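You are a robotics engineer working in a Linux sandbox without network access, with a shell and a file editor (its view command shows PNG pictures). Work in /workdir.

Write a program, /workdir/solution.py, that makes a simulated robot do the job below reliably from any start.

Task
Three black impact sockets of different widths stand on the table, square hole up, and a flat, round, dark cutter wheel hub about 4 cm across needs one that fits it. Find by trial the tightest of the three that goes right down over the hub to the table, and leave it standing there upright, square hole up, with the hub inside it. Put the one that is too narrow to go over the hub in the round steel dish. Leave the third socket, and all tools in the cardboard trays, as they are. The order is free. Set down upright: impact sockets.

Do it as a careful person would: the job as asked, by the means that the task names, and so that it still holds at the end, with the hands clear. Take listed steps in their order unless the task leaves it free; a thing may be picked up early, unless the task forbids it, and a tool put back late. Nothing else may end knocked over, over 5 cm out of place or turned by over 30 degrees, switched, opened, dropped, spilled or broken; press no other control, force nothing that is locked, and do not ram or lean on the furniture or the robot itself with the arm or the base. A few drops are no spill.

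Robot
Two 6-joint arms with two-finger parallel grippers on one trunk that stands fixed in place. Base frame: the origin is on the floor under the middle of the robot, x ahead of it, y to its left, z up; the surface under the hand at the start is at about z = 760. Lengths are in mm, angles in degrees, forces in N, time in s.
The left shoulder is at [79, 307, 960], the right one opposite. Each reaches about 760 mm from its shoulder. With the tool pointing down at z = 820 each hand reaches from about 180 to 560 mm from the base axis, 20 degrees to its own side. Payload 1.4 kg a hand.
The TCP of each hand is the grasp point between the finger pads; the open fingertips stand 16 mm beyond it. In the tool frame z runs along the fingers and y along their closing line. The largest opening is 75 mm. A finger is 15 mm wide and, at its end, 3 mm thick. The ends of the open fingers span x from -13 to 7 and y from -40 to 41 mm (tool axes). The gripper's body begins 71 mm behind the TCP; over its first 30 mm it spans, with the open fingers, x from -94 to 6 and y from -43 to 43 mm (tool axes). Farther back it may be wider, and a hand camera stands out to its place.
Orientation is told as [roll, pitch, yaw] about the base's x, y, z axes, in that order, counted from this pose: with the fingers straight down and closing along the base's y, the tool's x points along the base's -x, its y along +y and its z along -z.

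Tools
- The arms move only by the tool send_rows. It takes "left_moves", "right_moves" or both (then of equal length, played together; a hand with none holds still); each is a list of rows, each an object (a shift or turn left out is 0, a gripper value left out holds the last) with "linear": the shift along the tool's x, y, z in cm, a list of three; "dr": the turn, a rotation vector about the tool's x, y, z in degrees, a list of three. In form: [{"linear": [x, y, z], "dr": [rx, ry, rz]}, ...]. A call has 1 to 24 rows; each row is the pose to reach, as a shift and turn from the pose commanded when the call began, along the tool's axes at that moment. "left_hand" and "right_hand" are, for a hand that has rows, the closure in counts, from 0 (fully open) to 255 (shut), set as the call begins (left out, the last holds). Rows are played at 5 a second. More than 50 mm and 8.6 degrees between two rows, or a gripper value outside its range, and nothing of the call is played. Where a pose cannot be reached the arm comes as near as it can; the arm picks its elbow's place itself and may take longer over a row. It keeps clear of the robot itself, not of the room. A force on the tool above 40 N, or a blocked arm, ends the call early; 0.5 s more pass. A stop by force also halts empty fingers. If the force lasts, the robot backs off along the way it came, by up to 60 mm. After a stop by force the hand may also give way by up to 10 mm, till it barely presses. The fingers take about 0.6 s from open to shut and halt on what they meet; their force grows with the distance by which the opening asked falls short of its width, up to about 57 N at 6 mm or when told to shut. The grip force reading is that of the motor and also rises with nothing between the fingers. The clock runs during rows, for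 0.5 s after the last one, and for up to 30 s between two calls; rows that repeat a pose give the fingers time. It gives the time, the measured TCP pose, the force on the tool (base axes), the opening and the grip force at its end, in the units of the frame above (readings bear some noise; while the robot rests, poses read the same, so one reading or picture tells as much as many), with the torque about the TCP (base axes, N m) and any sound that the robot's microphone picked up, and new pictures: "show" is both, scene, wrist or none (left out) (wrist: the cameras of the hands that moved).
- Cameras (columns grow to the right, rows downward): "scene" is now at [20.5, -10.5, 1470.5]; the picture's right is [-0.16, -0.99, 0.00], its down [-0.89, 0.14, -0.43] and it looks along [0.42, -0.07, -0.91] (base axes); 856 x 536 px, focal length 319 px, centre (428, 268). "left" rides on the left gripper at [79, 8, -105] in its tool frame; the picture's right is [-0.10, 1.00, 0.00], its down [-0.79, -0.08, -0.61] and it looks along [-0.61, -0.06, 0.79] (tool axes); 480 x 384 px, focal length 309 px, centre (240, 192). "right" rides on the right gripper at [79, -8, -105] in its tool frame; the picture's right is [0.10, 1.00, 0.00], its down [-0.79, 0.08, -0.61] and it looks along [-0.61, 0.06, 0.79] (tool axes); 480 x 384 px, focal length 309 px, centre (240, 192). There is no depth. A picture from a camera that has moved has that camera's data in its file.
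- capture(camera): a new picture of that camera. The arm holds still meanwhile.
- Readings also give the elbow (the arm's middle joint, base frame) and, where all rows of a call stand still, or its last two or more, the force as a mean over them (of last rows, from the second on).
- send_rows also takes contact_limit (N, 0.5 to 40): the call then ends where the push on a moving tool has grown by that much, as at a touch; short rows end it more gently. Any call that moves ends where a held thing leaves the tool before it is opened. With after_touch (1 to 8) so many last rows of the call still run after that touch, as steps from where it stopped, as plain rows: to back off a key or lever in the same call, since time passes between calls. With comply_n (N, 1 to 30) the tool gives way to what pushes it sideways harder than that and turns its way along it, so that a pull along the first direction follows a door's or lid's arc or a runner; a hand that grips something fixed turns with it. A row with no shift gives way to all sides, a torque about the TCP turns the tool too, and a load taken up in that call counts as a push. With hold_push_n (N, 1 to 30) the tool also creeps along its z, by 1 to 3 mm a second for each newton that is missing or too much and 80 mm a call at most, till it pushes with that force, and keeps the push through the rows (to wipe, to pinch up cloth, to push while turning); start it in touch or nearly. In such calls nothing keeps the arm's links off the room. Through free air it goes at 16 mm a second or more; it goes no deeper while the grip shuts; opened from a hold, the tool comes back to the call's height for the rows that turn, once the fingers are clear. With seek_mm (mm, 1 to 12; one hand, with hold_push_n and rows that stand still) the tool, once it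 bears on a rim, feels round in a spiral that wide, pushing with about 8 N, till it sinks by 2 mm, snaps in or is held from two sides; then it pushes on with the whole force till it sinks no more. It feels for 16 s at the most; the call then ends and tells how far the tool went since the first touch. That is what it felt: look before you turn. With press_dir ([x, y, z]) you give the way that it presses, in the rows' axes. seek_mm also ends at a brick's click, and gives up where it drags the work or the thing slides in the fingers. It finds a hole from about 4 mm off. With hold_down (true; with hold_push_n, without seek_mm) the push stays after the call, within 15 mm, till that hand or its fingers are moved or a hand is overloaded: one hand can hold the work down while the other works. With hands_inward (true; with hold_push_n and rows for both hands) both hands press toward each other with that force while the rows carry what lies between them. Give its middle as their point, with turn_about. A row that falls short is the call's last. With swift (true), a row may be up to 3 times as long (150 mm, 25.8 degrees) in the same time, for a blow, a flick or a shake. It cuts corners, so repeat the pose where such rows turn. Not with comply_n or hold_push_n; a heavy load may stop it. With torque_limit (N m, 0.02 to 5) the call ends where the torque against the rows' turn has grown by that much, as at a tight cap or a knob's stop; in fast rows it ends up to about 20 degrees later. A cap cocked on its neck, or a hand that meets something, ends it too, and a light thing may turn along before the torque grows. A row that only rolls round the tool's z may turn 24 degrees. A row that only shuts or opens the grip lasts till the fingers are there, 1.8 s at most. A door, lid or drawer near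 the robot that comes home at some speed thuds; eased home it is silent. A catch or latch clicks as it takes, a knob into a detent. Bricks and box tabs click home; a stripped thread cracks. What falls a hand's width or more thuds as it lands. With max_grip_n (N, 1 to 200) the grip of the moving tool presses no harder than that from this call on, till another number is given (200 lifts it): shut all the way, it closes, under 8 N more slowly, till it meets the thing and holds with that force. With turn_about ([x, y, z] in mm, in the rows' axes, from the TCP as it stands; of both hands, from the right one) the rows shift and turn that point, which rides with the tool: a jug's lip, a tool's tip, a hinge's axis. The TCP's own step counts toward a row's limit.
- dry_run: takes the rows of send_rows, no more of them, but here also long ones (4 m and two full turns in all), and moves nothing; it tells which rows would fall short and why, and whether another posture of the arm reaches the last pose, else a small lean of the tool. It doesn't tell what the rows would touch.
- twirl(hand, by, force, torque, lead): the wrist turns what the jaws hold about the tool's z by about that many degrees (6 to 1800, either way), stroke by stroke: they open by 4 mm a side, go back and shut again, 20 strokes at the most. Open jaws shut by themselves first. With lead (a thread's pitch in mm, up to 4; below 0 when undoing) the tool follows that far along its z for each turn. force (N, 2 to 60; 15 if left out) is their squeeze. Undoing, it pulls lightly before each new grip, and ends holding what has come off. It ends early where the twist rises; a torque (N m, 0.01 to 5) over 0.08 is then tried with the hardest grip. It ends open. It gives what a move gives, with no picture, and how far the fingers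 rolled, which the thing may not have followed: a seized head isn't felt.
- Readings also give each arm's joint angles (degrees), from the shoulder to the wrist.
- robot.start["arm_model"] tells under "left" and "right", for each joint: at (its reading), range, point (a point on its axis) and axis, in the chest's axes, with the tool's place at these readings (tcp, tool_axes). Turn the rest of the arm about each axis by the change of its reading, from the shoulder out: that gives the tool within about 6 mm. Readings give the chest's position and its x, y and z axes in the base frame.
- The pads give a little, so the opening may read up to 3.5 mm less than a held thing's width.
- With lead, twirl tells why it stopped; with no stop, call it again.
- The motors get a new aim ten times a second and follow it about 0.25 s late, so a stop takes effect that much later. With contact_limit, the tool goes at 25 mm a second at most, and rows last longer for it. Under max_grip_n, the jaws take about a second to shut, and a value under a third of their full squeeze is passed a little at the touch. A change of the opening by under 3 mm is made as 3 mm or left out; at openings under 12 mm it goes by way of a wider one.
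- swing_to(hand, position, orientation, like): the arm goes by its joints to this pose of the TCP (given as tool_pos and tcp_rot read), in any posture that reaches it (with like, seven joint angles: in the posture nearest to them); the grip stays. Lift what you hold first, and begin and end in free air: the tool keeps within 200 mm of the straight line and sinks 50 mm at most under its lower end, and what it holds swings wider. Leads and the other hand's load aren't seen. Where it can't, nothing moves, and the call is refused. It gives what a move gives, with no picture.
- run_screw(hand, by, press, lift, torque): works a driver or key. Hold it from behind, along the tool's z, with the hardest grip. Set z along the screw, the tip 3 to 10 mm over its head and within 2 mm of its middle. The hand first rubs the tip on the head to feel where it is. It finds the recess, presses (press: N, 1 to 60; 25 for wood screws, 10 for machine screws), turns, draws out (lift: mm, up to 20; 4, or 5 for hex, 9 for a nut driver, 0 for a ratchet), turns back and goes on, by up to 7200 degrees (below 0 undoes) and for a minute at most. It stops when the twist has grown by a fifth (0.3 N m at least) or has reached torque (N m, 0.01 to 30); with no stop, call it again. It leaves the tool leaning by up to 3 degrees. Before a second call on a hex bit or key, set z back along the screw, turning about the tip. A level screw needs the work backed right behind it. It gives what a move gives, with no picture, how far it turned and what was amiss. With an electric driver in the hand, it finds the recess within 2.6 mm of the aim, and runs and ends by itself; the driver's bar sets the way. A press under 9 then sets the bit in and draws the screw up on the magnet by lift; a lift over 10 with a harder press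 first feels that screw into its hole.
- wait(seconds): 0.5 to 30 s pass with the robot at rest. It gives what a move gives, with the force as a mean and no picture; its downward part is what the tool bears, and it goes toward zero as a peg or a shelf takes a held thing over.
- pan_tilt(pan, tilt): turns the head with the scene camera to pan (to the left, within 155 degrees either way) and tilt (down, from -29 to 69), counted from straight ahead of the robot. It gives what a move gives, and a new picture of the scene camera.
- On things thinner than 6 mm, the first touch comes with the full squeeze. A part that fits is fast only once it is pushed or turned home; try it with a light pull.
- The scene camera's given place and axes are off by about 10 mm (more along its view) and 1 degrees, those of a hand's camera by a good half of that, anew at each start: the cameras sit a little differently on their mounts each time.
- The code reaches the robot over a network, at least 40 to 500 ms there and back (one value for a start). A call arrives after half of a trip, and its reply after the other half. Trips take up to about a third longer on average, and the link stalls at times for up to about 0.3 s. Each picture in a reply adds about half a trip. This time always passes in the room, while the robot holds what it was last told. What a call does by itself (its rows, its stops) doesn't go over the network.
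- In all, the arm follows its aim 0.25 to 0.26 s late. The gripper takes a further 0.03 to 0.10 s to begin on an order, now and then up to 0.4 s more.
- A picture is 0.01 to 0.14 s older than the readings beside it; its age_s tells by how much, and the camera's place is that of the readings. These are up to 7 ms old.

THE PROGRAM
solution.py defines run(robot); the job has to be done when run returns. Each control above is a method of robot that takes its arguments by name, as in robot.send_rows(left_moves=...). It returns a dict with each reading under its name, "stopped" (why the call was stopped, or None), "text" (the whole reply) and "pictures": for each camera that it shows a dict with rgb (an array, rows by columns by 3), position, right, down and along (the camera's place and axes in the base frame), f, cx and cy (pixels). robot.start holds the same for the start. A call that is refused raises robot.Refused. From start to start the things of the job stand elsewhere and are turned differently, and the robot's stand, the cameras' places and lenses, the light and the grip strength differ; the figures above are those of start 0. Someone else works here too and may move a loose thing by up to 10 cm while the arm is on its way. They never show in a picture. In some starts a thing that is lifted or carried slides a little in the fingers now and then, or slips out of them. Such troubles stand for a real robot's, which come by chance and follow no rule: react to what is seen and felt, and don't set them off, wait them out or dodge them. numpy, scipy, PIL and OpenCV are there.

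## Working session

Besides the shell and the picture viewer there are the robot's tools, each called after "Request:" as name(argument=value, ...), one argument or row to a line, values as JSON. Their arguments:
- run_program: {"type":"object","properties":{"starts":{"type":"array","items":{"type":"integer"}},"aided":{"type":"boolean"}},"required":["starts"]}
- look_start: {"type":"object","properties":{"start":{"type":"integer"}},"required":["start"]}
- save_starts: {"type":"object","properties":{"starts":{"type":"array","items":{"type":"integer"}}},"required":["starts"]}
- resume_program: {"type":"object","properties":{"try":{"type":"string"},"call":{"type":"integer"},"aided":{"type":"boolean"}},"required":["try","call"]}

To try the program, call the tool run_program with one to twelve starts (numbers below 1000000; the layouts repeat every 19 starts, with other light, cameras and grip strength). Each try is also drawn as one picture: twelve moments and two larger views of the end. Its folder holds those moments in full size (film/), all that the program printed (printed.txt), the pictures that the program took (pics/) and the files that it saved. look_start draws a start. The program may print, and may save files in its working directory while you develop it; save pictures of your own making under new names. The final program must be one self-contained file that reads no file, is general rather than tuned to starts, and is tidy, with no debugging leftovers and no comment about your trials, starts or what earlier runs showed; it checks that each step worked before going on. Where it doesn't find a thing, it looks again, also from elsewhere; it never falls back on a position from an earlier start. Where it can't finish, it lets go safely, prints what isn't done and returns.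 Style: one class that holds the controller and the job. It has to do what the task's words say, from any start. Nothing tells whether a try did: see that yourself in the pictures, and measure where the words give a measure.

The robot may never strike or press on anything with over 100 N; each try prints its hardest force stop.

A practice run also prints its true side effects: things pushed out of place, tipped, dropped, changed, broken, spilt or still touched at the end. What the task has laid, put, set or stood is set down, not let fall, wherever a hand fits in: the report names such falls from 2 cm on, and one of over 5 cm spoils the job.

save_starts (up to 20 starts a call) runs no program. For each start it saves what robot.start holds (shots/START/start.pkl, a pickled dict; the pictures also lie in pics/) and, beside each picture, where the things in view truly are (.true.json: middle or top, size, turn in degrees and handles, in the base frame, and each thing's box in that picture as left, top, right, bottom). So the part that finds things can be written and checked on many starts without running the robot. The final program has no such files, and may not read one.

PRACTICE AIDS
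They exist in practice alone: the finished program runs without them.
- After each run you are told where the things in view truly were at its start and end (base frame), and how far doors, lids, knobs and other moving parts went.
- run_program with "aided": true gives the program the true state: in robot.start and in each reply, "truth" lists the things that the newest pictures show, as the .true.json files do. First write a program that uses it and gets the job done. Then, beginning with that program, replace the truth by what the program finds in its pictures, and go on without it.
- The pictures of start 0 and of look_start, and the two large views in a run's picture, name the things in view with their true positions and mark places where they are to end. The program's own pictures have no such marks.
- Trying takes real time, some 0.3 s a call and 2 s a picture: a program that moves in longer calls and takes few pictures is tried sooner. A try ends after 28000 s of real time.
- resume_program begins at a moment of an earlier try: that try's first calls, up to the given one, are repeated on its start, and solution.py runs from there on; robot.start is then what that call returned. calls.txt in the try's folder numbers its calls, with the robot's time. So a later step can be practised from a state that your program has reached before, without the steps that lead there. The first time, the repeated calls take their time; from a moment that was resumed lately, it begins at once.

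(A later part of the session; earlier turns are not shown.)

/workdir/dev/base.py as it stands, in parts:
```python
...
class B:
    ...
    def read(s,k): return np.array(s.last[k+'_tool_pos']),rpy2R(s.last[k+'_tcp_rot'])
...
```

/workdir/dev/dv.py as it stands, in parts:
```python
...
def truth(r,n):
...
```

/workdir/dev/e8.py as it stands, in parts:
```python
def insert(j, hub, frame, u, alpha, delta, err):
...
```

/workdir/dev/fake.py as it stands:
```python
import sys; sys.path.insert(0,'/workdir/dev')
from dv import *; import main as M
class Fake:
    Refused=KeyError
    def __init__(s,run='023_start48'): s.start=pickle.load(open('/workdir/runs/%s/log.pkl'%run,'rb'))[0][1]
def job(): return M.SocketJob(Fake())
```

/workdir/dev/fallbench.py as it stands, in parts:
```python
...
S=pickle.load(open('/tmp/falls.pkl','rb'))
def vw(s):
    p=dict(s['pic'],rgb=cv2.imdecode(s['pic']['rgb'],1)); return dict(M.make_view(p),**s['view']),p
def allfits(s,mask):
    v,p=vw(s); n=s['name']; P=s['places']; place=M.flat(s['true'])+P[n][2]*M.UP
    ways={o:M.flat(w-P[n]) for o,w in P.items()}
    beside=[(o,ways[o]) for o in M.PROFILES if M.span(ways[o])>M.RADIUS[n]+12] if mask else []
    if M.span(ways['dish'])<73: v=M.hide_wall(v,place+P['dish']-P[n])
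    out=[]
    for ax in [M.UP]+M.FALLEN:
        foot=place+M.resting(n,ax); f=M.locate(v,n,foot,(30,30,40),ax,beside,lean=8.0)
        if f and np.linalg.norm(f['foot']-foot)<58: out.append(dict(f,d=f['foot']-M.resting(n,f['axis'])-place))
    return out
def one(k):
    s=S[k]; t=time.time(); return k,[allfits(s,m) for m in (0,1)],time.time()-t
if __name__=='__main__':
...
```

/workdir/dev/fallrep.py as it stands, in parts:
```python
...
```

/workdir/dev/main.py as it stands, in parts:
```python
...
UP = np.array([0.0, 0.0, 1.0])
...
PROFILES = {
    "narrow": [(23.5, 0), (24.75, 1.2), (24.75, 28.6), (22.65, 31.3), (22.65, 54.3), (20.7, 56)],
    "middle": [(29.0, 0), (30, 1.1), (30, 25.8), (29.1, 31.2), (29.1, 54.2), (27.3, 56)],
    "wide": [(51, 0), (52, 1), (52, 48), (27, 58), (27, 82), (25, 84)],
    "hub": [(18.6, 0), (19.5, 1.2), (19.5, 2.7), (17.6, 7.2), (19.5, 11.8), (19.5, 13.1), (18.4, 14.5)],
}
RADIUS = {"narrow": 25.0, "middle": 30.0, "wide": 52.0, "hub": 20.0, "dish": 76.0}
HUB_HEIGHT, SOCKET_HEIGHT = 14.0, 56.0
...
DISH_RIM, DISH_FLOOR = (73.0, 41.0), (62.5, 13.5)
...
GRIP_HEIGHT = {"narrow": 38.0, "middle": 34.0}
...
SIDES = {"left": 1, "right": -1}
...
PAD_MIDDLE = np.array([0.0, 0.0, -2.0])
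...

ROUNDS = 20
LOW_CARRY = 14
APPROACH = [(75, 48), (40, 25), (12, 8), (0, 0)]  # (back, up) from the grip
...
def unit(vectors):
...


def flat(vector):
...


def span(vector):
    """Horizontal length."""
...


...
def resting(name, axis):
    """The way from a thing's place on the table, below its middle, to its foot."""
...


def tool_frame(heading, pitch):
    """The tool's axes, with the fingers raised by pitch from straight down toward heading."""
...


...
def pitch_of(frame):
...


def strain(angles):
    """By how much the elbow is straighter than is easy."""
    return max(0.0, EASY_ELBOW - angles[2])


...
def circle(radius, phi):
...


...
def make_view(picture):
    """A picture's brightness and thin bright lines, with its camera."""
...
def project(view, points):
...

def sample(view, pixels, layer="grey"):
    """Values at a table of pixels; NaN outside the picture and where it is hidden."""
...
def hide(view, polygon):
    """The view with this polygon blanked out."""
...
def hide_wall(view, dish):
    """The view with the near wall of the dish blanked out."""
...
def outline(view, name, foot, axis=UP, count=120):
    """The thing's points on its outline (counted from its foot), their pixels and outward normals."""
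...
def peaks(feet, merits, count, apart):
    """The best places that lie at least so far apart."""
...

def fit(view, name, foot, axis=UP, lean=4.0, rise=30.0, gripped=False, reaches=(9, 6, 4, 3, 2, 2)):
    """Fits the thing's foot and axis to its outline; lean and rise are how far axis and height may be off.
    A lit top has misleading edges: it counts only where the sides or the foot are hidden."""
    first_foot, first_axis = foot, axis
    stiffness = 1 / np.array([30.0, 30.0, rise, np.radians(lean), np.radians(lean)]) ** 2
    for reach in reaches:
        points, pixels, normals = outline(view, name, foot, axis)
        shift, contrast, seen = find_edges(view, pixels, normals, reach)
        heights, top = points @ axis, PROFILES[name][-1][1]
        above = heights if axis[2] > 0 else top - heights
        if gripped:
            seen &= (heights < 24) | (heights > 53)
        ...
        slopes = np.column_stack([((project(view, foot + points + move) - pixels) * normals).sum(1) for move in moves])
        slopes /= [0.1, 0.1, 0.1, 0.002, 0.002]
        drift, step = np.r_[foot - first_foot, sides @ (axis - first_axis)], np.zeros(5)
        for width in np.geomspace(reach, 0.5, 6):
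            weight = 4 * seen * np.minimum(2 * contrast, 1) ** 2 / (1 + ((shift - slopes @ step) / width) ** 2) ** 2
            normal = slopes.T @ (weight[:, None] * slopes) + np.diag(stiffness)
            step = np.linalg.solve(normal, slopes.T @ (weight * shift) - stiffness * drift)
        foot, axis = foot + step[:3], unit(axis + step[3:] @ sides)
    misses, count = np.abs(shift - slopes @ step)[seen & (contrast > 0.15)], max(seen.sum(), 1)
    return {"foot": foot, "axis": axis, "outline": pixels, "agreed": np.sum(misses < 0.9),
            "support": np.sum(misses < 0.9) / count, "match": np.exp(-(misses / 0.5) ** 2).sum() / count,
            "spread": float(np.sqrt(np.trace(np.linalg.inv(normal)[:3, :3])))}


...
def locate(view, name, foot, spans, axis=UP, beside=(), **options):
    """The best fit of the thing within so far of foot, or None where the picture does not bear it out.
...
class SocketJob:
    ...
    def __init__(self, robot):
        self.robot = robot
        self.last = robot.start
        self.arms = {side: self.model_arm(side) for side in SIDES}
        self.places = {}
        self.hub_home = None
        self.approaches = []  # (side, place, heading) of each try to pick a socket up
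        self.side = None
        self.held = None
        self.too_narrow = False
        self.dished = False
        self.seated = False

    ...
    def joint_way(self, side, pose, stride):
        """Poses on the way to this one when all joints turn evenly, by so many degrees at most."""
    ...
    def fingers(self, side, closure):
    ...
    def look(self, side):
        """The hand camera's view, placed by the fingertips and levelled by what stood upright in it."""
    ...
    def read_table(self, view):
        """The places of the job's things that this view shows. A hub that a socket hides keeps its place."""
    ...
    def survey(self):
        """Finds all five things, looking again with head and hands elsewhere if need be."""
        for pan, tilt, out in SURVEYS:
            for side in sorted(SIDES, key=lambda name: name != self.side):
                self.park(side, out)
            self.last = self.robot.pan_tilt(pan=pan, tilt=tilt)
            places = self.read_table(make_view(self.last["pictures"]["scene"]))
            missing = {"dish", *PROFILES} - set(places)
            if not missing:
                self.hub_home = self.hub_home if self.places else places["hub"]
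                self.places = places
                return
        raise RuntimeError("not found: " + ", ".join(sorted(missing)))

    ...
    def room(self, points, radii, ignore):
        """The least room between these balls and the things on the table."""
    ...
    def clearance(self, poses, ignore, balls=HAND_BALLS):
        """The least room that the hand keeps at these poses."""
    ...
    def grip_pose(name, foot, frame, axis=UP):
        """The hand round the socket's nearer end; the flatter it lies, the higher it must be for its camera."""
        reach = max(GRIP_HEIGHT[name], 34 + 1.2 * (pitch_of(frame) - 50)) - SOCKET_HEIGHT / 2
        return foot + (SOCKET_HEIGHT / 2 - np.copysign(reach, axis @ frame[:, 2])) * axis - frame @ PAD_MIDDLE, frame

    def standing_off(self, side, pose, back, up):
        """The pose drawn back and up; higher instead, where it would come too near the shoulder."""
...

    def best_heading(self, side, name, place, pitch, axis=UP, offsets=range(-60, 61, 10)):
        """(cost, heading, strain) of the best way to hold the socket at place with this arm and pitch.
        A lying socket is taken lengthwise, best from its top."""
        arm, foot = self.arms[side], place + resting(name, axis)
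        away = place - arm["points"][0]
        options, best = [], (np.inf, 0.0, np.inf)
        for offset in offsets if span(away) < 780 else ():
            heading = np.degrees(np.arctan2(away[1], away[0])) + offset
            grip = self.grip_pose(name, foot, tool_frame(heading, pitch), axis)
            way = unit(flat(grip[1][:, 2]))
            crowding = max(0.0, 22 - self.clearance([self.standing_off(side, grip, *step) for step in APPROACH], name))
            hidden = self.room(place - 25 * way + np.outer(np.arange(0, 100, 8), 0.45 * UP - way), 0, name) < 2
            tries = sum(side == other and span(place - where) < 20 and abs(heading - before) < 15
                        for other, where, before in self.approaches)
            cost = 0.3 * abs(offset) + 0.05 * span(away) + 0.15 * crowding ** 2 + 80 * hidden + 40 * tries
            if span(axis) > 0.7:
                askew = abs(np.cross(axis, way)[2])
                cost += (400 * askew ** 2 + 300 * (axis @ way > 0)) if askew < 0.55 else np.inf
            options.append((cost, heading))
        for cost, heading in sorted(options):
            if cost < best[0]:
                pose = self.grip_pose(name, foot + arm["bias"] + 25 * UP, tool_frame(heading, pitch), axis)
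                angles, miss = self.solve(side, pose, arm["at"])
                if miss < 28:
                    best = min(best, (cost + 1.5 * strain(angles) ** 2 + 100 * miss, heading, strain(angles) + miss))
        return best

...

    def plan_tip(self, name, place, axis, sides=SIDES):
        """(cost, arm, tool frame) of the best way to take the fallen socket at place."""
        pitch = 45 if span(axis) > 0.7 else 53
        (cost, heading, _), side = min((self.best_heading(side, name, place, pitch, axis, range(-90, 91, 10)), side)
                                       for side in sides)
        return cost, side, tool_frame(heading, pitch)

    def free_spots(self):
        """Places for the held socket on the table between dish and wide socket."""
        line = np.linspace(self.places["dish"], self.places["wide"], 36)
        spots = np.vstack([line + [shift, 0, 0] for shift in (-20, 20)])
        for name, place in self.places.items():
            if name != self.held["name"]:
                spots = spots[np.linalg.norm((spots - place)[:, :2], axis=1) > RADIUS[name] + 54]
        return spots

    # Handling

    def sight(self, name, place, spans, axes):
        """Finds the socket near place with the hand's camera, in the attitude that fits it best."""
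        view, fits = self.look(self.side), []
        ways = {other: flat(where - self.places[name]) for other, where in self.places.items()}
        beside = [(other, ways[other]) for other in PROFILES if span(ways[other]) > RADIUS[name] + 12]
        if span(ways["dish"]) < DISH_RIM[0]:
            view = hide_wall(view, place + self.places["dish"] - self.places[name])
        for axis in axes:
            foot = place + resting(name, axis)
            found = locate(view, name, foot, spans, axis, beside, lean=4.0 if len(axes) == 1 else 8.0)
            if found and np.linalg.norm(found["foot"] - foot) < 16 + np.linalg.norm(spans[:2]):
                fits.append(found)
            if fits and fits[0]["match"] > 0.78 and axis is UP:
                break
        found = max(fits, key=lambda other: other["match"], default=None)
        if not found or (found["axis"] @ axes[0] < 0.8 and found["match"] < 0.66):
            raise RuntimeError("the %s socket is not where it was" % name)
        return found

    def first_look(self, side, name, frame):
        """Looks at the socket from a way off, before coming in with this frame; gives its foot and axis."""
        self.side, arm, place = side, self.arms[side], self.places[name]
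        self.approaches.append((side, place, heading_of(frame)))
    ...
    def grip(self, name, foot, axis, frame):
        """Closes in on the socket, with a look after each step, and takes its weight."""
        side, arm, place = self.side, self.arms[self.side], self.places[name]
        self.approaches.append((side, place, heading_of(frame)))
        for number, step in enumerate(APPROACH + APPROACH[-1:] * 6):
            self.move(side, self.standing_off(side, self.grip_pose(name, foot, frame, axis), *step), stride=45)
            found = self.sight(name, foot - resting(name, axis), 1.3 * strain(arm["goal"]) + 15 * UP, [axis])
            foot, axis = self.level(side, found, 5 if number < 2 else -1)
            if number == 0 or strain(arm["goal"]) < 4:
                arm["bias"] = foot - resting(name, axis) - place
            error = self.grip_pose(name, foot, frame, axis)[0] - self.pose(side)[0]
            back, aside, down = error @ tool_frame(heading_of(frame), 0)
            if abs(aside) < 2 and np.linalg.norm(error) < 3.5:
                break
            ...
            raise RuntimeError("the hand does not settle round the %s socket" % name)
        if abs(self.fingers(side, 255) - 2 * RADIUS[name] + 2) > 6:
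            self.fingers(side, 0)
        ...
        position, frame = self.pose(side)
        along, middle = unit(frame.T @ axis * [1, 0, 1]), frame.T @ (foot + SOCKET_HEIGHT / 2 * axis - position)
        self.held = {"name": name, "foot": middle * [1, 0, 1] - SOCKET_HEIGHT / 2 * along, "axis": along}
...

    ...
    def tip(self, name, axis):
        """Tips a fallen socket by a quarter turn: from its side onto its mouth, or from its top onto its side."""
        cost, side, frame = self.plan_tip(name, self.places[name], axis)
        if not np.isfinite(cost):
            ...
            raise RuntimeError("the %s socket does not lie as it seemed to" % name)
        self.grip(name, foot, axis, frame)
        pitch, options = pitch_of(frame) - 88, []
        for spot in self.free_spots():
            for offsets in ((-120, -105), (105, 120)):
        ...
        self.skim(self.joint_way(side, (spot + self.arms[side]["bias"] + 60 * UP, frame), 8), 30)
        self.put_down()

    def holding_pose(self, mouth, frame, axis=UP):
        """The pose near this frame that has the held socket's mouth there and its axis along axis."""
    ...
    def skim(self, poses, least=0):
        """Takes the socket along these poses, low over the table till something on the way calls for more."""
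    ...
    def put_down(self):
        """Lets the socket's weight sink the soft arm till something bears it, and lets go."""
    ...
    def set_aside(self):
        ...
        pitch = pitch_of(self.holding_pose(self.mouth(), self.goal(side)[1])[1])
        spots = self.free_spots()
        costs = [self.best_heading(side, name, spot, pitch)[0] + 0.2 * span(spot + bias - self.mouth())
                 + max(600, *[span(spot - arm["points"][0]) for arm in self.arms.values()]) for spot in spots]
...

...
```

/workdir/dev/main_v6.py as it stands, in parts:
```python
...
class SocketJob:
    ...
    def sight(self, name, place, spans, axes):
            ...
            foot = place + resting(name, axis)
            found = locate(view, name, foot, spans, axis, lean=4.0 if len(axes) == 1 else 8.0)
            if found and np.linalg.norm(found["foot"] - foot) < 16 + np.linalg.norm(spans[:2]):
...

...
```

View /tmp/m.png

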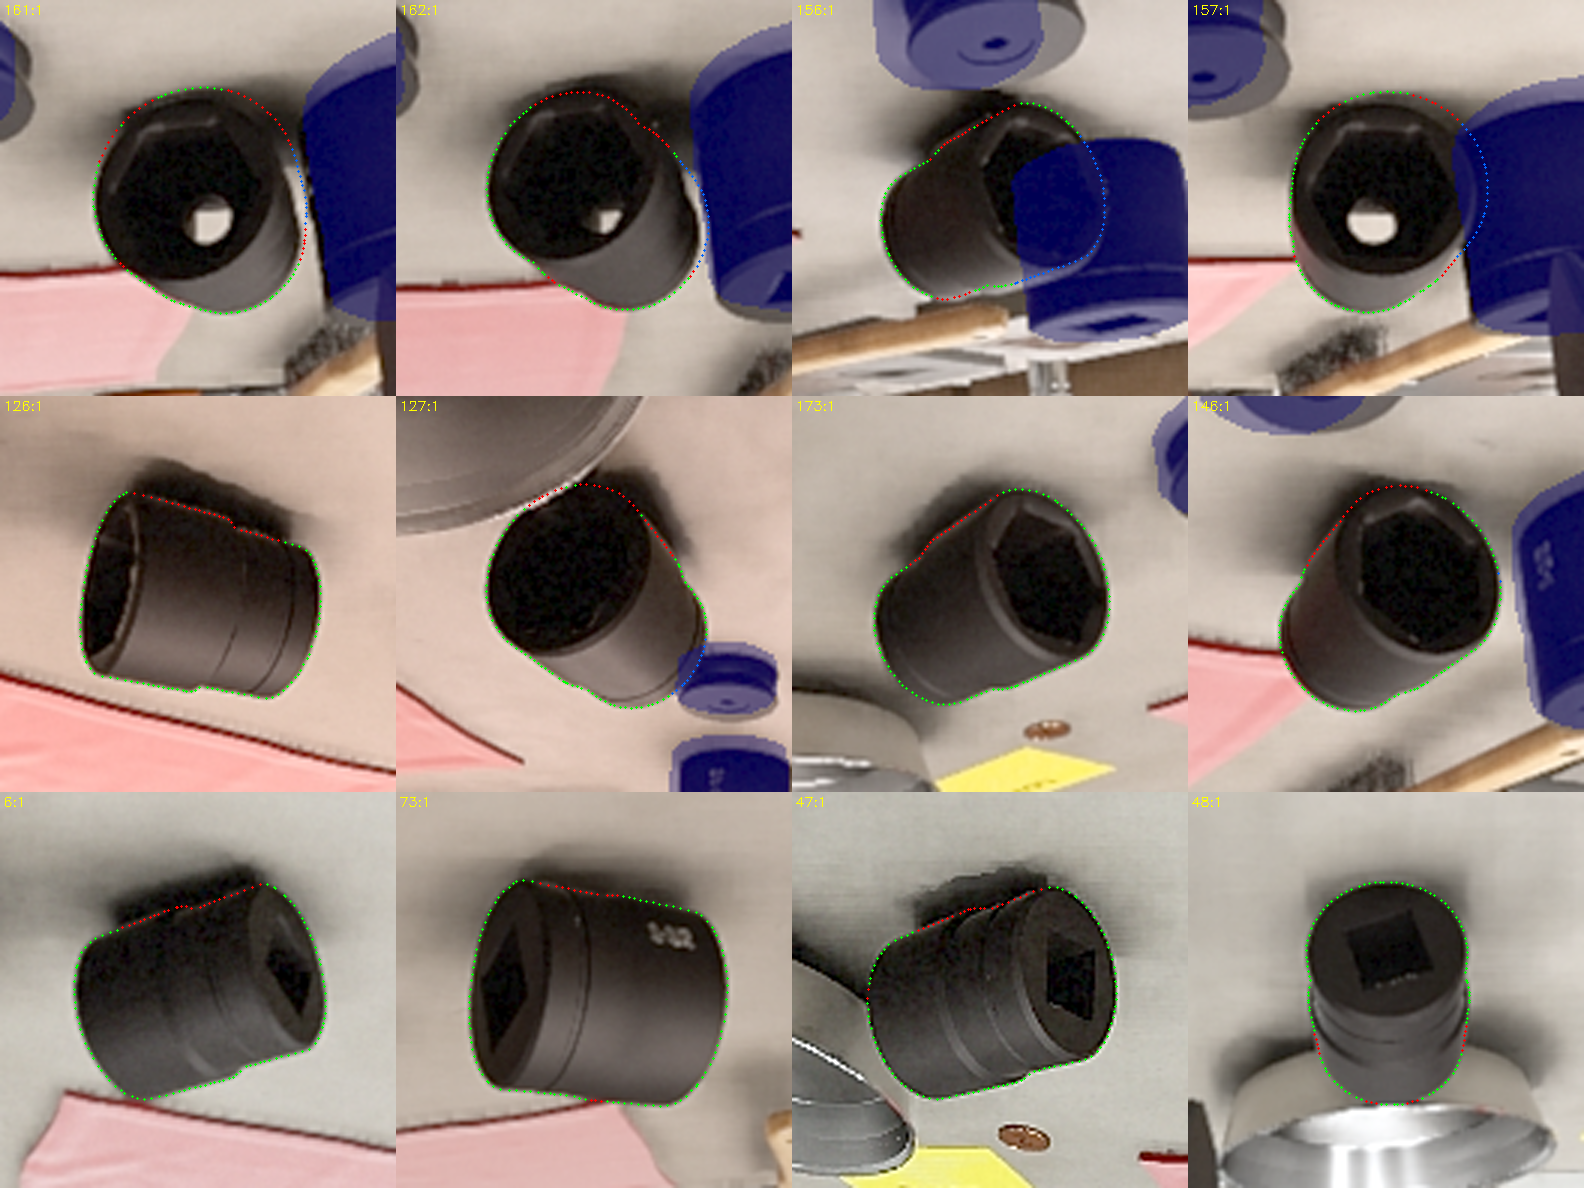

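```bash
cd /workdir; cp dev/main_v6.py dev/main.py; python - <<'E'
s=open('dev/main.py').read()
def rep(a,b):
    global s
    assert s.count(a)==1,(a,s.count(a)); s=s.replace(a,b)
rep('''def fit(view, name, foot, axis=UP, lean=4.0, rise=30.0, gripped=False, reaches=(9, 6, 4, 3, 2, 2)):
    """Fits the thing's foot and axis to its outline; lean and rise are how far axis and height may be off.
    A lit top has misleading edges: it counts only where the sides or the foot are hidden."""
''','''def shaded(view, name, foot, axis, pixels, low, beside):
    """Which of these pixels next to the thing are dark from its shadow, if low, or from the things beside it."""
    dark = sample(view, pixels[None])[0] < 70
    for other, way in beside:
        place = foot - resting(name, axis) + way
        if (place - view["eye"]) @ view["axes"][2] > RADIUS[other] + 30:
            view = hide(view, outline(view, other, place, count=40)[1])
    return dark & (low | np.isnan(sample(view, pixels[None])[0]))


def fit(view, name, foot, axis=UP, lean=4.0, rise=30.0, gripped=False, beside=(), reaches=(9, 6, 4, 3, 2, 2)):
    """Fits the thing's foot and axis to its outline; lean and rise are how far axis and height may be off.
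    A lit top has misleading edges: it counts only where the sides or the foot are hidden.
    beside lists the other dark things, as (name, way to it)."""
''')
rep('''    misses, count = np.abs(shift - slopes @ step)[seen & (contrast > 0.15)], max(seen.sum(), 1)
''','''    misses = np.where(contrast > 0.15, np.abs(shift - slopes @ step), np.inf)
    if beside:
        low = (points[:, 2] < top / 2 * axis[2] - 5) & (span(axis) > 0.7)
        seen &= (misses < 0.9) | ~shaded(view, name, foot, axis, pixels + 2 * normals, low, beside)
    misses, count = misses[seen], max(seen.sum(), 1)
''')
rep('''        view, fits = self.look(self.side), []
        to_dish = self.places["dish"] - self.places[name]
        if span(to_dish) < DISH_RIM[0]:
            view = hide_wall(view, place + to_dish)
''','''        view, fits = self.look(self.side), []
        ways = {other: where - self.places[name] for other, where in self.places.items()}
        beside = [(other, flat(ways[other])) for other in PROFILES if span(ways[other]) > RADIUS[name] + 12]
        if span(ways["dish"]) < DISH_RIM[0]:
            view = hide_wall(view, place + ways["dish"])
''')
rep("found = locate(view, name, foot, spans, axis, lean=4.0 if len(axes) == 1 else 8.0)","found = locate(view, name, foot, spans, axis, lean=4.0 if len(axes) == 1 else 8.0, beside=beside)")
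open('dev/main.py','w').write(s)
b=open('dev/fallbench.py').read()
b=b.replace("ax,beside,lean=8.0)","ax,beside=beside,lean=8.0)").replace("[allfits(s,m) for m in (0,1)]","[OLD[k][0],allfits(s,1)]").replace("def vw(s)","OLD={k:res for k,res,t in pickle.load(open('/tmp/fallres0.pkl','rb'))}\ndef vw(s)")
open('dev/fallbench.py','w').write(b)
E
cp /tmp/fallres.pkl /tmp/fallres0.pkl; time python dev/fallbench.py; python dev/fallrep.py | cut -c1-27,70-
```

```text
  6 025_start48  96 n  94 | | t 94 h 134 m0.91 s1.00 n 94 d 5 next 0.67 
  7 025_start48 113 n  94 | | t 93 h 137 m0.80 s0.91 n109 d 6 next 0.59 
 12 025_start48 180 n   0 | | t  4 h -21 m0.93 s1.00 n 88 d 5 next 0.49 
 15 026_start14  65 n   0 | | t  2 h -69 m0.95 s1.00 n 88 d29 next 0.53 
 18 026_start14 297 n   0 | | t  3 h 120 m0.95 s1.00 n 87 d21 next 0.54 
 21 026_start46  43 n   0 | | t  2 h   1 m0.93 s0.99 n 86 d18 next 0.52 
 24 026_start49  19 n   0 | | t  2 h  71 m0.87 s1.00 n 88 d18 next 0.52 
 27 027_start46  64 n   0 | | t  1 h -50 m0.90 s0.99 n 86 d16 next 0.44 
 30 027_start46 536 n   0 | | t  0 h 174 m0.91 s0.99 n 87 d26 next 0.53 
 33 027_start46 683 n   0 | | t  0 h 142 m0.67 s0.87 n 74 d32 next 0.00 
 36 027_start46 769 n   0 | | none                                      
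 39 030_start46 216 m   0 | | t  1 h 130 m0.91 s1.00 n 83 d12 next 0.51 
 41 031_start14  13 n 180 | | t173 h   4 m0.94 s1.00 n 85 d30 next 0.42 
 42 031_start14  34 n 180 | | t179 h  90 m0.93 s0.99 n 85 d28 next 0.44 
 47 031_start14  98 n  92 | | t 81 h 103 m0.90 s0.98 n 95 d48 next 0.70 
 48 031_start14 117 n  92 | | t 92 h 101 m0.76 s0.86 n103 d 5 next 0.66 
 54 031_start14 226 n   0 | | t  4 h -70 m0.95 s1.00 n 88 d32 next 0.48 
 57 031_start14 433 m   0 | | t  3 h -51 m0.93 s1.00 n 76 d36 next 0.60 
 58 032_start46  13 m  20 | | t 23 h 114 m0.68 s0.73 n 61 d24 next 0.49 
 60 032_start46  36 m  20 | | t107 h 155 m0.55 s0.85 n 78 d31 next 0.52 
 66 033_start49  12 m  14 | | t 14 h 129 m0.94 s1.00 n 80 d15 next 0.58 
 72 034_start13  98 n   0 | | t  0 h -83 m0.91 s1.00 n 88 d 6 next 0.52 
 73 034_start13 197 m  90 | | t 89 h-133 m0.83 s0.97 n104 d13 next 0.64 
 74 034_start13 212 m  90 | | t 92 h-132 m0.88 s1.00 n102 d17 next 0.71 
 77 034_start13 236 m  90 | | t 92 h-133 m0.84 s1.00 n109 d13 next 0.62 
 78 034_start13 250 m  90 | | t 92 h-132 m0.84 s0.91 n106 d16 next 0.55 
 84 034_start13 360 m   0 | | t  0 h 132 m0.93 s1.00 n 83 d12 next 0.54 
 85 034_start7  90 n  94 | | t 93 h 120 m0.72 s0.87 n 72 d10 next 0.64 
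 86 034_start7 107 n  94 | | t 92 h 121 m0.63 s0.76 n 61 d11 next 0.55 
 87 034_start7 123 n  94 | | t 94 h 119 m0.64 s0.86 n 95 d11 next 0.49 
 88 034_start7 140 n  94 | | t 92 h 121 m0.84 s0.98 n 86 d 8 next 0.61 
 89 034_start7 153 n  94 | | t 92 h 120 m0.71 s0.91 n 86 d 6 next 0.59 
 90 034_start7 170 n  94 | | t 92 h 122 m0.72 s0.79 n 62 d 9 next 0.59 
 91 034_start7 183 n  94 | | t 94 h 120 m0.78 s0.92 n 82 d10 next 0.57 
 92 034_start7 197 n  94 | | t 91 h 119 m0.83 s1.00 n 92 d 6 next 0.58 
 97 034_start7 228 n  94 | | t 93 h 121 m0.75 s0.90 n 79 d 8 next 0.60 
 98 034_start7 242 n  94 | | t 91 h 120 m0.67 s0.84 n 71 d 9 next 0.57 
 99 035_start7  11 n  94 | | t 93 h -49 m0.59 s0.76 n 55 d34 next 0.56 
100 035_start7  23 n  94 | | t 90 h 120 m0.83 s0.97 n 75 d 6 next 0.56 
105 035_start7 102 n   0 | | t  1 h -82 m0.93 s1.00 n 87 d 8 next 0.47 
108 036_start4  19 n   0 | | t  0 h 168 m0.93 s1.00 n 88 d 7 next 0.57 
111 036_start4 195 m   0 | | t  1 h -65 m0.94 s1.00 n 83 d11 next 0.57 
114 036_start8 150 n   0 | | t  2 h  53 m0.67 s0.89 n 78 d14 next 0.46 
117 036_start8 344 m   0 | | t  1 h   2 m0.95 s1.00 n 83 d 5 next 0.59 
120 037_start2  21 n   0 | | t  1 h 165 m0.93 s1.00 n 87 d 6 next 0.51 
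123 037_start21  20 n   0 | | t  0 h 134 m0.95 s1.00 n 88 d 6 next 0.54 
126 037_start21 232 n  94 | | t 93 h  90 m0.92 s1.00 n 93 d 6 next 0.61 
127 037_start21 250 n  94 | | t 93 h  89 m0.88 s0.98 n 84 d 7 next 0.61 
128 037_start21 281 n  94 | | t 93 h  90 m0.92 s1.00 n 93 d 7 next 0.58 
129 037_start21 322 n  94 | | t 92 h  90 m0.92 s1.00 n 93 d 7 next 0.60 
130 037_start21 482 n  94 | | t 92 h  90 m0.91 s1.00 n 95 d 7 next 0.62 
132 037_start21 567 m   0 | | t  0 h-112 m0.94 s1.00 n 82 d 7 next 0.57 
134 037_start21 718 n  94 | | t 93 h  90 m0.92 s1.00 n 94 d 6 next 0.59 
135 037_start3  19 n   0 | | t  3 h 128 m0.94 s1.00 n 87 d16 next 0.47 
138 037_start3 222 m   0 | | t  0 h  38 m0.96 s1.00 n 83 d13 next 0.56 
141 037_start40 180 m   0 | | t  0 h-119 m0.95 s1.00 n 82 d 8 next 0.58 
144 037_start6  41 n   0 | | t  1 h -45 m0.93 s1.00 n 88 d12 next 0.53 
145 037_start6  89 n  94 | | t 95 h   0 m0.85 s0.97 n 77 d12 next 0.68 
146 037_start6 110 n  94 | | t 95 h   1 m0.92 s1.00 n 93 d13 next 0.64 
147 037_start6 126 n  94 | | t 92 h   1 m0.89 s1.00 n104 d14 next 0.68 
152 037_start6 180 n  94 | | t 95 h  16 m0.83 s0.94 n 65 d11 next 0.63 
153 037_start6 201 n  94 | | t 94 h  19 m0.76 s0.93 n 78 d13 next 0.57 
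154 037_start6 219 n  94 | | t 96 h  15 m0.82 s0.96 n 70 d12 next 0.70 
156 037_start6 265 n  94 | | t 91 h  11 m0.66 s0.92 n 81 d16 next 0.57 
157 037_start6 287 n  94 | | t108 h  15 m0.63 s0.87 n 78 d26 next 0.63 
158 037_start6 303 n  94 | | t 96 h  16 m0.84 s0.99 n 80 d13 next 0.74 
159 037_start6 320 n  94 | | t 95 h  16 m0.85 s0.94 n 65 d11 next 0.59 
160 037_start6 368 n  94 | | t 94 h  17 m0.79 s0.93 n 65 d10 next 0.63 
161 037_start6 392 n  94 | | t 95 h  16 m0.91 s0.99 n 96 d14 next 0.73 
162 037_start6 406 n  94 | | t 93 h  16 m0.90 s0.99 n 96 d11 next 0.67 
167 037_start6 476 n 180 | | t179 h-112 m0.93 s1.00 n 85 d13 next 0.51 
168 037_start6 491 n 180 | | t179 h -60 m0.93 s1.00 n 85 d14 next 0.49 
173 037_start6 554 n  94 | | t 92 h -88 m0.90 s1.00 n 98 d14 next 0.60 
174 037_start6 576 n  94 | | t 95 h -86 m0.83 s0.93 n 96 d21 next 0.67 
176 037_start6 605 n  94 | | t 92 h -89 m0.88 s1.00 n 98 d15 next 0.68 
177 037_start6 627 n  94 | | t 94 h -84 m0.84 s0.96 n100 d16 next 0.64 
180 037_start8  66 n   0 | | t  2 h 149 m0.96 s1.00 n 88 d10 next 0.53 
183 037_start9  20 n   0 | | t  4 h 120 m0.95 s1.00 n 87 d13 next 0.52 
real	2m42.534s
user	5m2.929s
sys	0m16.531s
```

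```bash
cd /workdir; cp dev/main.py dev/main_v7.py; python - <<'E'
s=open('dev/main.py').read()
def rep(a,b):
    global s
    assert s.count(a)==1,(a,s.count(a)); s=s.replace(a,b)
def between(a,b,new):
    global s
    i=s.index(a); j=s.index(b,i); s=s[:i]+new+s[j:]
rep('''def strain(angles):''','''def crosswise(frame, axis):
    """Whether the fingers close on the two ends of a socket with this axis."""
    return abs(frame[:, 1] @ axis) > 0.8


def awkwardness(frame, axis):
    """The cost of this hold on a lying socket: only a flat hand that comes from its top can turn it upright."""
    askew = abs(frame[:, 1] @ axis)
    if span(axis) < 0.7:
        return 0.0
    if crosswise(frame, axis):
        return 220 + 4000 * (1 - askew) if askew > 0.98 else np.inf
    detour = 300 if axis @ frame[:, 2] > 0 else 150 * (pitch_of(frame) < 44)
    return detour + 400 * askew ** 2 if askew < 0.55 else np.inf


def strain(angles):''')
rep('''        reach = max(GRIP_HEIGHT[name], 34 + 1.2 * (pitch_of(frame) - 50)) - SOCKET_HEIGHT / 2
        return foot + (SOCKET_HEIGHT / 2 - np.copysign(reach, axis @ frame[:, 2])) * axis - frame @ PAD_MIDDLE, frame
''','''        reach = max(GRIP_HEIGHT[name], 34 + 1.2 * (pitch_of(frame) - 50)) - SOCKET_HEIGHT / 2
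        reach = 0.0 if crosswise(frame, axis) else np.copysign(reach, axis @ frame[:, 2])
        return foot + (SOCKET_HEIGHT / 2 - reach) * axis - frame @ PAD_MIDDLE, frame
''')
between('    def best_heading(','        for cost, heading in sorted(options):','''    def bearing(self, side, place):
        """The heading from the shoulder to place."""
        return np.degrees(np.arctan2(*(place - self.arms[side]["points"][0])[1::-1]))

    def hindrance(self, side, name, place, grip):
        """The cost of what stands in the way of this grip, or of the camera's view on the way to it."""
        crowding = max(0.0, 22 - self.clearance([self.standing_off(side, grip, *step) for step in APPROACH], name))
        eye, front = grip[0] + grip[1] @ self.arms[side]["eye"], place - 25 * unit(flat(grip[1][:, 2]))
        hidden = sum(self.room(np.linspace(front + aside * grip[1][:, 1], eye, 14), 0, name) < 2
                     for aside in (-20, 0, 20))
        return 0.15 * crowding ** 2 + 25 * max(0.0, crowding - 19) + 35 * hidden

    def best_heading(self, side, name, place, pitch, axis=UP, offsets=range(-60, 61, 10)):
        """(cost, heading, strain) of the best way to hold the socket at place with this arm and pitch."""
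        arm, foot = self.arms[side], place + resting(name, axis)
        distance = span(place - arm["points"][0])
        options, best = [], (np.inf, 0.0, np.inf)
        for offset in offsets if distance < 780 else ():
            heading = self.bearing(side, place) + offset
            frame = tool_frame(heading, pitch)
            tries = sum(np.exp(-((heading - before) / 22) ** 2) for other, where, before in self.approaches
                        if side == other and span(place - where) < 20)
            cost = 0.3 * abs(offset) + 0.05 * distance + 60 * tries + awkwardness(frame, axis)
            if np.isfinite(cost):
                cost += self.hindrance(side, name, place, self.grip_pose(name, foot, frame, axis))
                options.append((cost, heading))
''')
between('    def plan_tip(','    # Handling','''    def plan_tip(self, name, place, axis, sides=SIDES):
        """(cost, arm, tool frame) of the best way to take the fallen socket at place."""
        (cost, heading, _), side, pitch = min(
            (self.best_heading(side, name, place, pitch, axis, range(-90, 91, 10)), side, pitch)
            for side in sides for pitch in ((30, 45, 52) if span(axis) > 0.7 else (53,)))
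        return cost, side, tool_frame(heading, pitch)

    def free_spots(self, name, shifts):
        """Places for this socket on bare table, so far beyond the line from the dish to the wide socket."""
        line = np.linspace(self.places["dish"], self.places["wide"], 36)
        spots = np.vstack([line + [shift, 0, 0] for shift in shifts])
        for other, place in self.places.items():
            if other != name:
                spots = spots[np.linalg.norm((spots - place)[:, :2], axis=1) > RADIUS[other] + 54]
        return spots

    def plan_lay(self, side, name, pitch, axis):
        """The pose in which to set down a fallen socket that is held at this pitch, with this axis in the hand:
        upright after a quarter turn if that can be, or else lying where it can best be taken from its top."""
        spots = self.free_spots(name, (-64, -42, -20, 20))
        front = np.vstack([circle(radius, np.linspace(2.5, 3.8, 5)) for radius in range(0, 51, 4)])
        grey = sample(self.scene, project(self.scene, spots[:, None] + front))
        spots = spots[(np.abs(np.log(grey / np.nanmedian(grey))) < 0.35).all(1)]
        merits = [min(self.room(spot + 30 * UP, 0, name), 80) - max(span(spot - self.arms[side]["points"][0]), 500)
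                  for spot in spots]
        turns = [(pitch, offset) for offset in range(-90, 91, 15)]
        turns += [(pitch - 88, offset) for offset in (-120, -105, 105, 120) if pitch > 44]
        options = []
        for spot in peaks(spots, np.array(merits), min(len(spots), 6), 30):
            for pitch, offset in turns:
                frame = tool_frame(self.bearing(side, spot) + offset, pitch)
                if (frame @ axis)[2] > -0.7:
                    cost = self.best_heading(side, name, spot, pitch, frame @ axis, [offset])[0]
                    options.append((cost + 400 * ((frame @ axis)[2] < 0.7), spot, frame))
        least, pose = np.inf, None
        for cost, spot, frame in sorted(options, key=lambda option: option[0]):
            if cost < least and (frame @ axis)[2] < 0.7:
                cost += self.plan_tip(name, spot, frame @ axis)[0]
            if cost < least:
                foot = spot + self.arms[side]["bias"] + resting(name, frame @ axis)
                least, pose = cost, self.grip_pose(name, foot + 30 * UP, frame, frame @ axis)
        if pose is None:
            raise RuntimeError("there is no place to turn the %s socket" % name)
        return pose

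''')
rep('''        if abs(self.fingers(side, 255) - 2 * RADIUS[name] + 2) > 6:''','''        width, kept = (SOCKET_HEIGHT, [0, 1, 0]) if crosswise(frame, axis) else (2 * RADIUS[name], [1, 0, 1])
        if abs(self.fingers(side, 255) - width + 2) > 6:''')
rep("unit(frame.T @ axis * [1, 0, 1])","unit(frame.T @ axis * kept)")
between('        """Tips a fallen socket by','        cost, side, frame = self.plan_tip(name, self.places[name], axis)','''        """Takes a fallen socket and sets it down a step nearer to standing upright."""
''')
between('''        self.grip(name, foot, axis, frame)
        pitch, options''','        self.put_down()\n\n    def holding_pose','''        self.grip(name, foot, axis, frame)
        self.skim(self.joint_way(side, self.plan_lay(side, name, pitch_of(frame), self.held["axis"]), 8), 30)
''')
rep("        spots = self.free_spots()\n","        spots = self.free_spots(name, (-20, 20))\n")
rep('''            places = self.read_table(make_view(self.last["pictures"]["scene"]))
''','''            self.scene = make_view(self.last["pictures"]["scene"])
            places = self.read_table(self.scene)
''')
rep("        self.places = {}\n","        self.scene = None\n        self.places = {}\n")
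rep("ROUNDS = 20","ROUNDS = 30")
open('dev/main.py','w').write(s)
E
cat > dev/barebench.py <<'E'
import sys; sys.path.insert(0,'/workdir/dev')
from fake import *
j=job(); rows=[]; lens=[]
front=np.vstack([M.circle(r,np.linspace(2.5,3.8,5)) for r in range(0,51,4)])
for run in sorted(glob.glob('/workdir/runs/0[123]*'))[::2]:
    try: L=pickle.load(open(run+'/log.pkl','rb'))
    except Exception: continue
    P=[r for t,r in L if r.get('call')=='pan_tilt' and r.get('truth')]
    if not P: continue
    r=P[0]; v=M.make_view(r['pictures']['scene'])
    try: j.places={}; j.places=j.read_table(v); sp=j.free_spots('narrow',(-64,-42,-20,20))
    except KeyError: continue
    med=np.nanmedian(M.sample(v,M.project(v,sp[:,None]+front))); row=[]
    for sh in (20,-20,-42,-64,-75,-85,-95,-110,-130,-160):
        sp=j.free_spots('narrow',(sh,)); g=M.sample(v,M.project(v,sp[:,None]+front)); ok=(np.abs(np.log(g/med))<.35).all(1)
        row.append('%2d/%2d'%(ok.sum(),len(ok)))
    print(run[-12:],truth(r,'hub')[0][:2],round(med),*row)
E
python dev/barebench.py
```

```text
s/010_start0 [450. -50.] 196  4/ 4  3/ 3  6/ 6 16/16 18/18 18/24  0/26  0/31  0/35  0/36
s/010_start2 [650.  50.] 181  4/ 4  3/ 3  7/ 7 16/16 20/20 24/24  0/26  0/31  0/35  0/36
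s/010_start8 [650. -50.] 193  4/ 4  3/ 3  7/ 7 16/16 19/19 24/24  0/26  0/31  0/35  0/36
s/012_start4 [500.   0.] 187  4/ 4  3/ 3  7/ 7 16/16 18/18  7/24  0/26  0/31  0/35  0/36
s/013_start2 [650.  50.] 181  4/ 4  3/ 3  6/ 6 16/16 19/19 24/24  0/26  0/31  0/35  0/36
/014_start10 [500. -50.] 180  4/ 4  3/ 3  8/ 8 16/16 18/18 16/24  0/26  0/31  0/35  0/36
s/014_start5 [450.   0.] 191  3/ 3  3/ 3  7/ 7 16/16 18/18  0/24  0/25  0/31  0/35  0/36
s/014_start7 [500. -50.] 212  4/ 4  4/ 4  7/ 7 16/16 20/20 24/24  0/26  0/31  0/35  0/36
s/014_start9 [450. 150.] 168  4/ 4  3/ 3  8/ 8 16/16 21/21 24/24  0/26  0/31  0/35  0/36
/015_start12 [500.   0.] 191  4/ 4  3/ 3  6/ 6 16/16 18/18 11/24  0/26  0/31  0/35  0/36
/015_start14 [500.   0.] 179  3/ 3  3/ 3  6/ 6 16/16 18/18 15/24  0/25  0/31  0/35  0/36
/015_start16 [500.  50.] 215  4/ 4  3/ 3  8/ 8 16/16 21/21 24/24  0/26  0/31  0/35  0/36
/015_start18 [450.   0.] 175  4/ 4  4/ 4  8/ 8 16/16 21/21 22/24  0/26  0/31  0/35  0/36
/015_start27 [650. -50.] 178  4/ 4  3/ 3  6/ 6 16/16 18/18  0/24  0/26  0/31  0/35  0/36
s/015_start8 [650. -50.] 193  4/ 4  4/ 4  7/ 7 16/16 20/20 24/24  0/26  0/31  0/35  0/36
/017_start15 [600.  50.] 213  3/ 3  3/ 3  6/ 6 16/16 18/18  0/24  0/25  0/31  0/35  0/36
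/017_start27 [650. -50.] 178  4/ 4  3/ 3  6/ 6 16/16 18/18  0/24  0/26  0/31  0/35  0/36
/017_start46 [650. -50.] 178  4/ 4  3/ 3  6/ 6 16/16 18/18 24/24  0/26  0/31  0/35  0/36
/022_start10 [500. -50.] 180  4/ 4  3/ 3  6/ 6 16/16 18/18 19/24  0/26  0/31  0/35  0/36
/022_start16 [500.  50.] 215  4/ 4  3/ 3  8/ 8 16/16 21/21 24/24  0/26  0/31  0/35  0/36
s/022_start7 [500. -50.] 213  4/ 4  3/ 3  7/ 7 16/16 19/19 24/24  0/26  0/31  0/35  0/36
/023_start14 [500.   0.] 179  3/ 3  3/ 3  6/ 6 16/16 18/18 17/24  0/25  0/31  0/35  0/36
/023_start46 [650. -50.] 178  4/ 4  3/ 3  6/ 6 16/16 18/18 24/24  0/26  0/31  0/35  0/36
/023_start48 [500. -50.] 206  4/ 4  3/ 3  7/ 7 16/16 19/19 24/24  0/26  0/31  0/35  0/36
/023_start50 [500.   0.] 200  4/ 4  3/ 3  7/ 7 16/16 18/18 24/24  0/26  0/31  0/35  0/36
/025_start48 [500. -50.] 206  4/ 4  3/ 3  7/ 7 16/16 19/19 24/24  0/26  0/31  0/35  0/36
/026_start46 [650. -50.] 178  4/ 4  3/ 3  6/ 6 16/16 18/18 24/24  0/26  0/31  0/35  0/36
/027_start46 [650. -50.] 178  4/ 4  3/ 3  6/ 6 16/16 18/18 24/24  0/26  0/31  0/35  0/36
/029_start46 [650. -50.] 178  4/ 4  3/ 3  6/ 6 16/16 18/18 24/24  0/26  0/31  0/35  0/36
/031_start14 [500.   0.] 179  3/ 3  3/ 3  7/ 7 16/16 18/18 11/24  0/25  0/31  0/35  0/36
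/033_start49 [528. -59.] 189 10/19 12/19 17/20 22/22 22/22  0/24  0/26  0/31  0/35  0/36
s/034_start7 [500. -50.] 212  4/ 4  4/ 4  7/ 7 16/16 19/19 24/24  0/26  0/31  0/35  0/36
s/036_start4 [500.   0.] 187  4/ 4  3/ 3  6/ 6 16/16 18/18  7/24  0/26  0/31  0/35  0/36
/037_start15 [600.  50.] 213  3/ 3  3/ 3  6/ 6 16/16 18/18  0/24  0/25  0/31  0/35  0/36
/037_start21 [650.  50.] 176  4/ 4  3/ 3  7/ 7 16/16 18/18 10/24  0/26  0/31  0/35  0/36
/037_start40 [650.  50.] 173  4/ 4  3/ 3  6/ 6 16/16 18/18 13/24  0/26  0/31  0/35  0/36
s/037_start8 [650. -50.] 192  4/ 4  4/ 4  6/ 6 16/16 20/20 24/24  0/26  0/31  0/35  0/36
```

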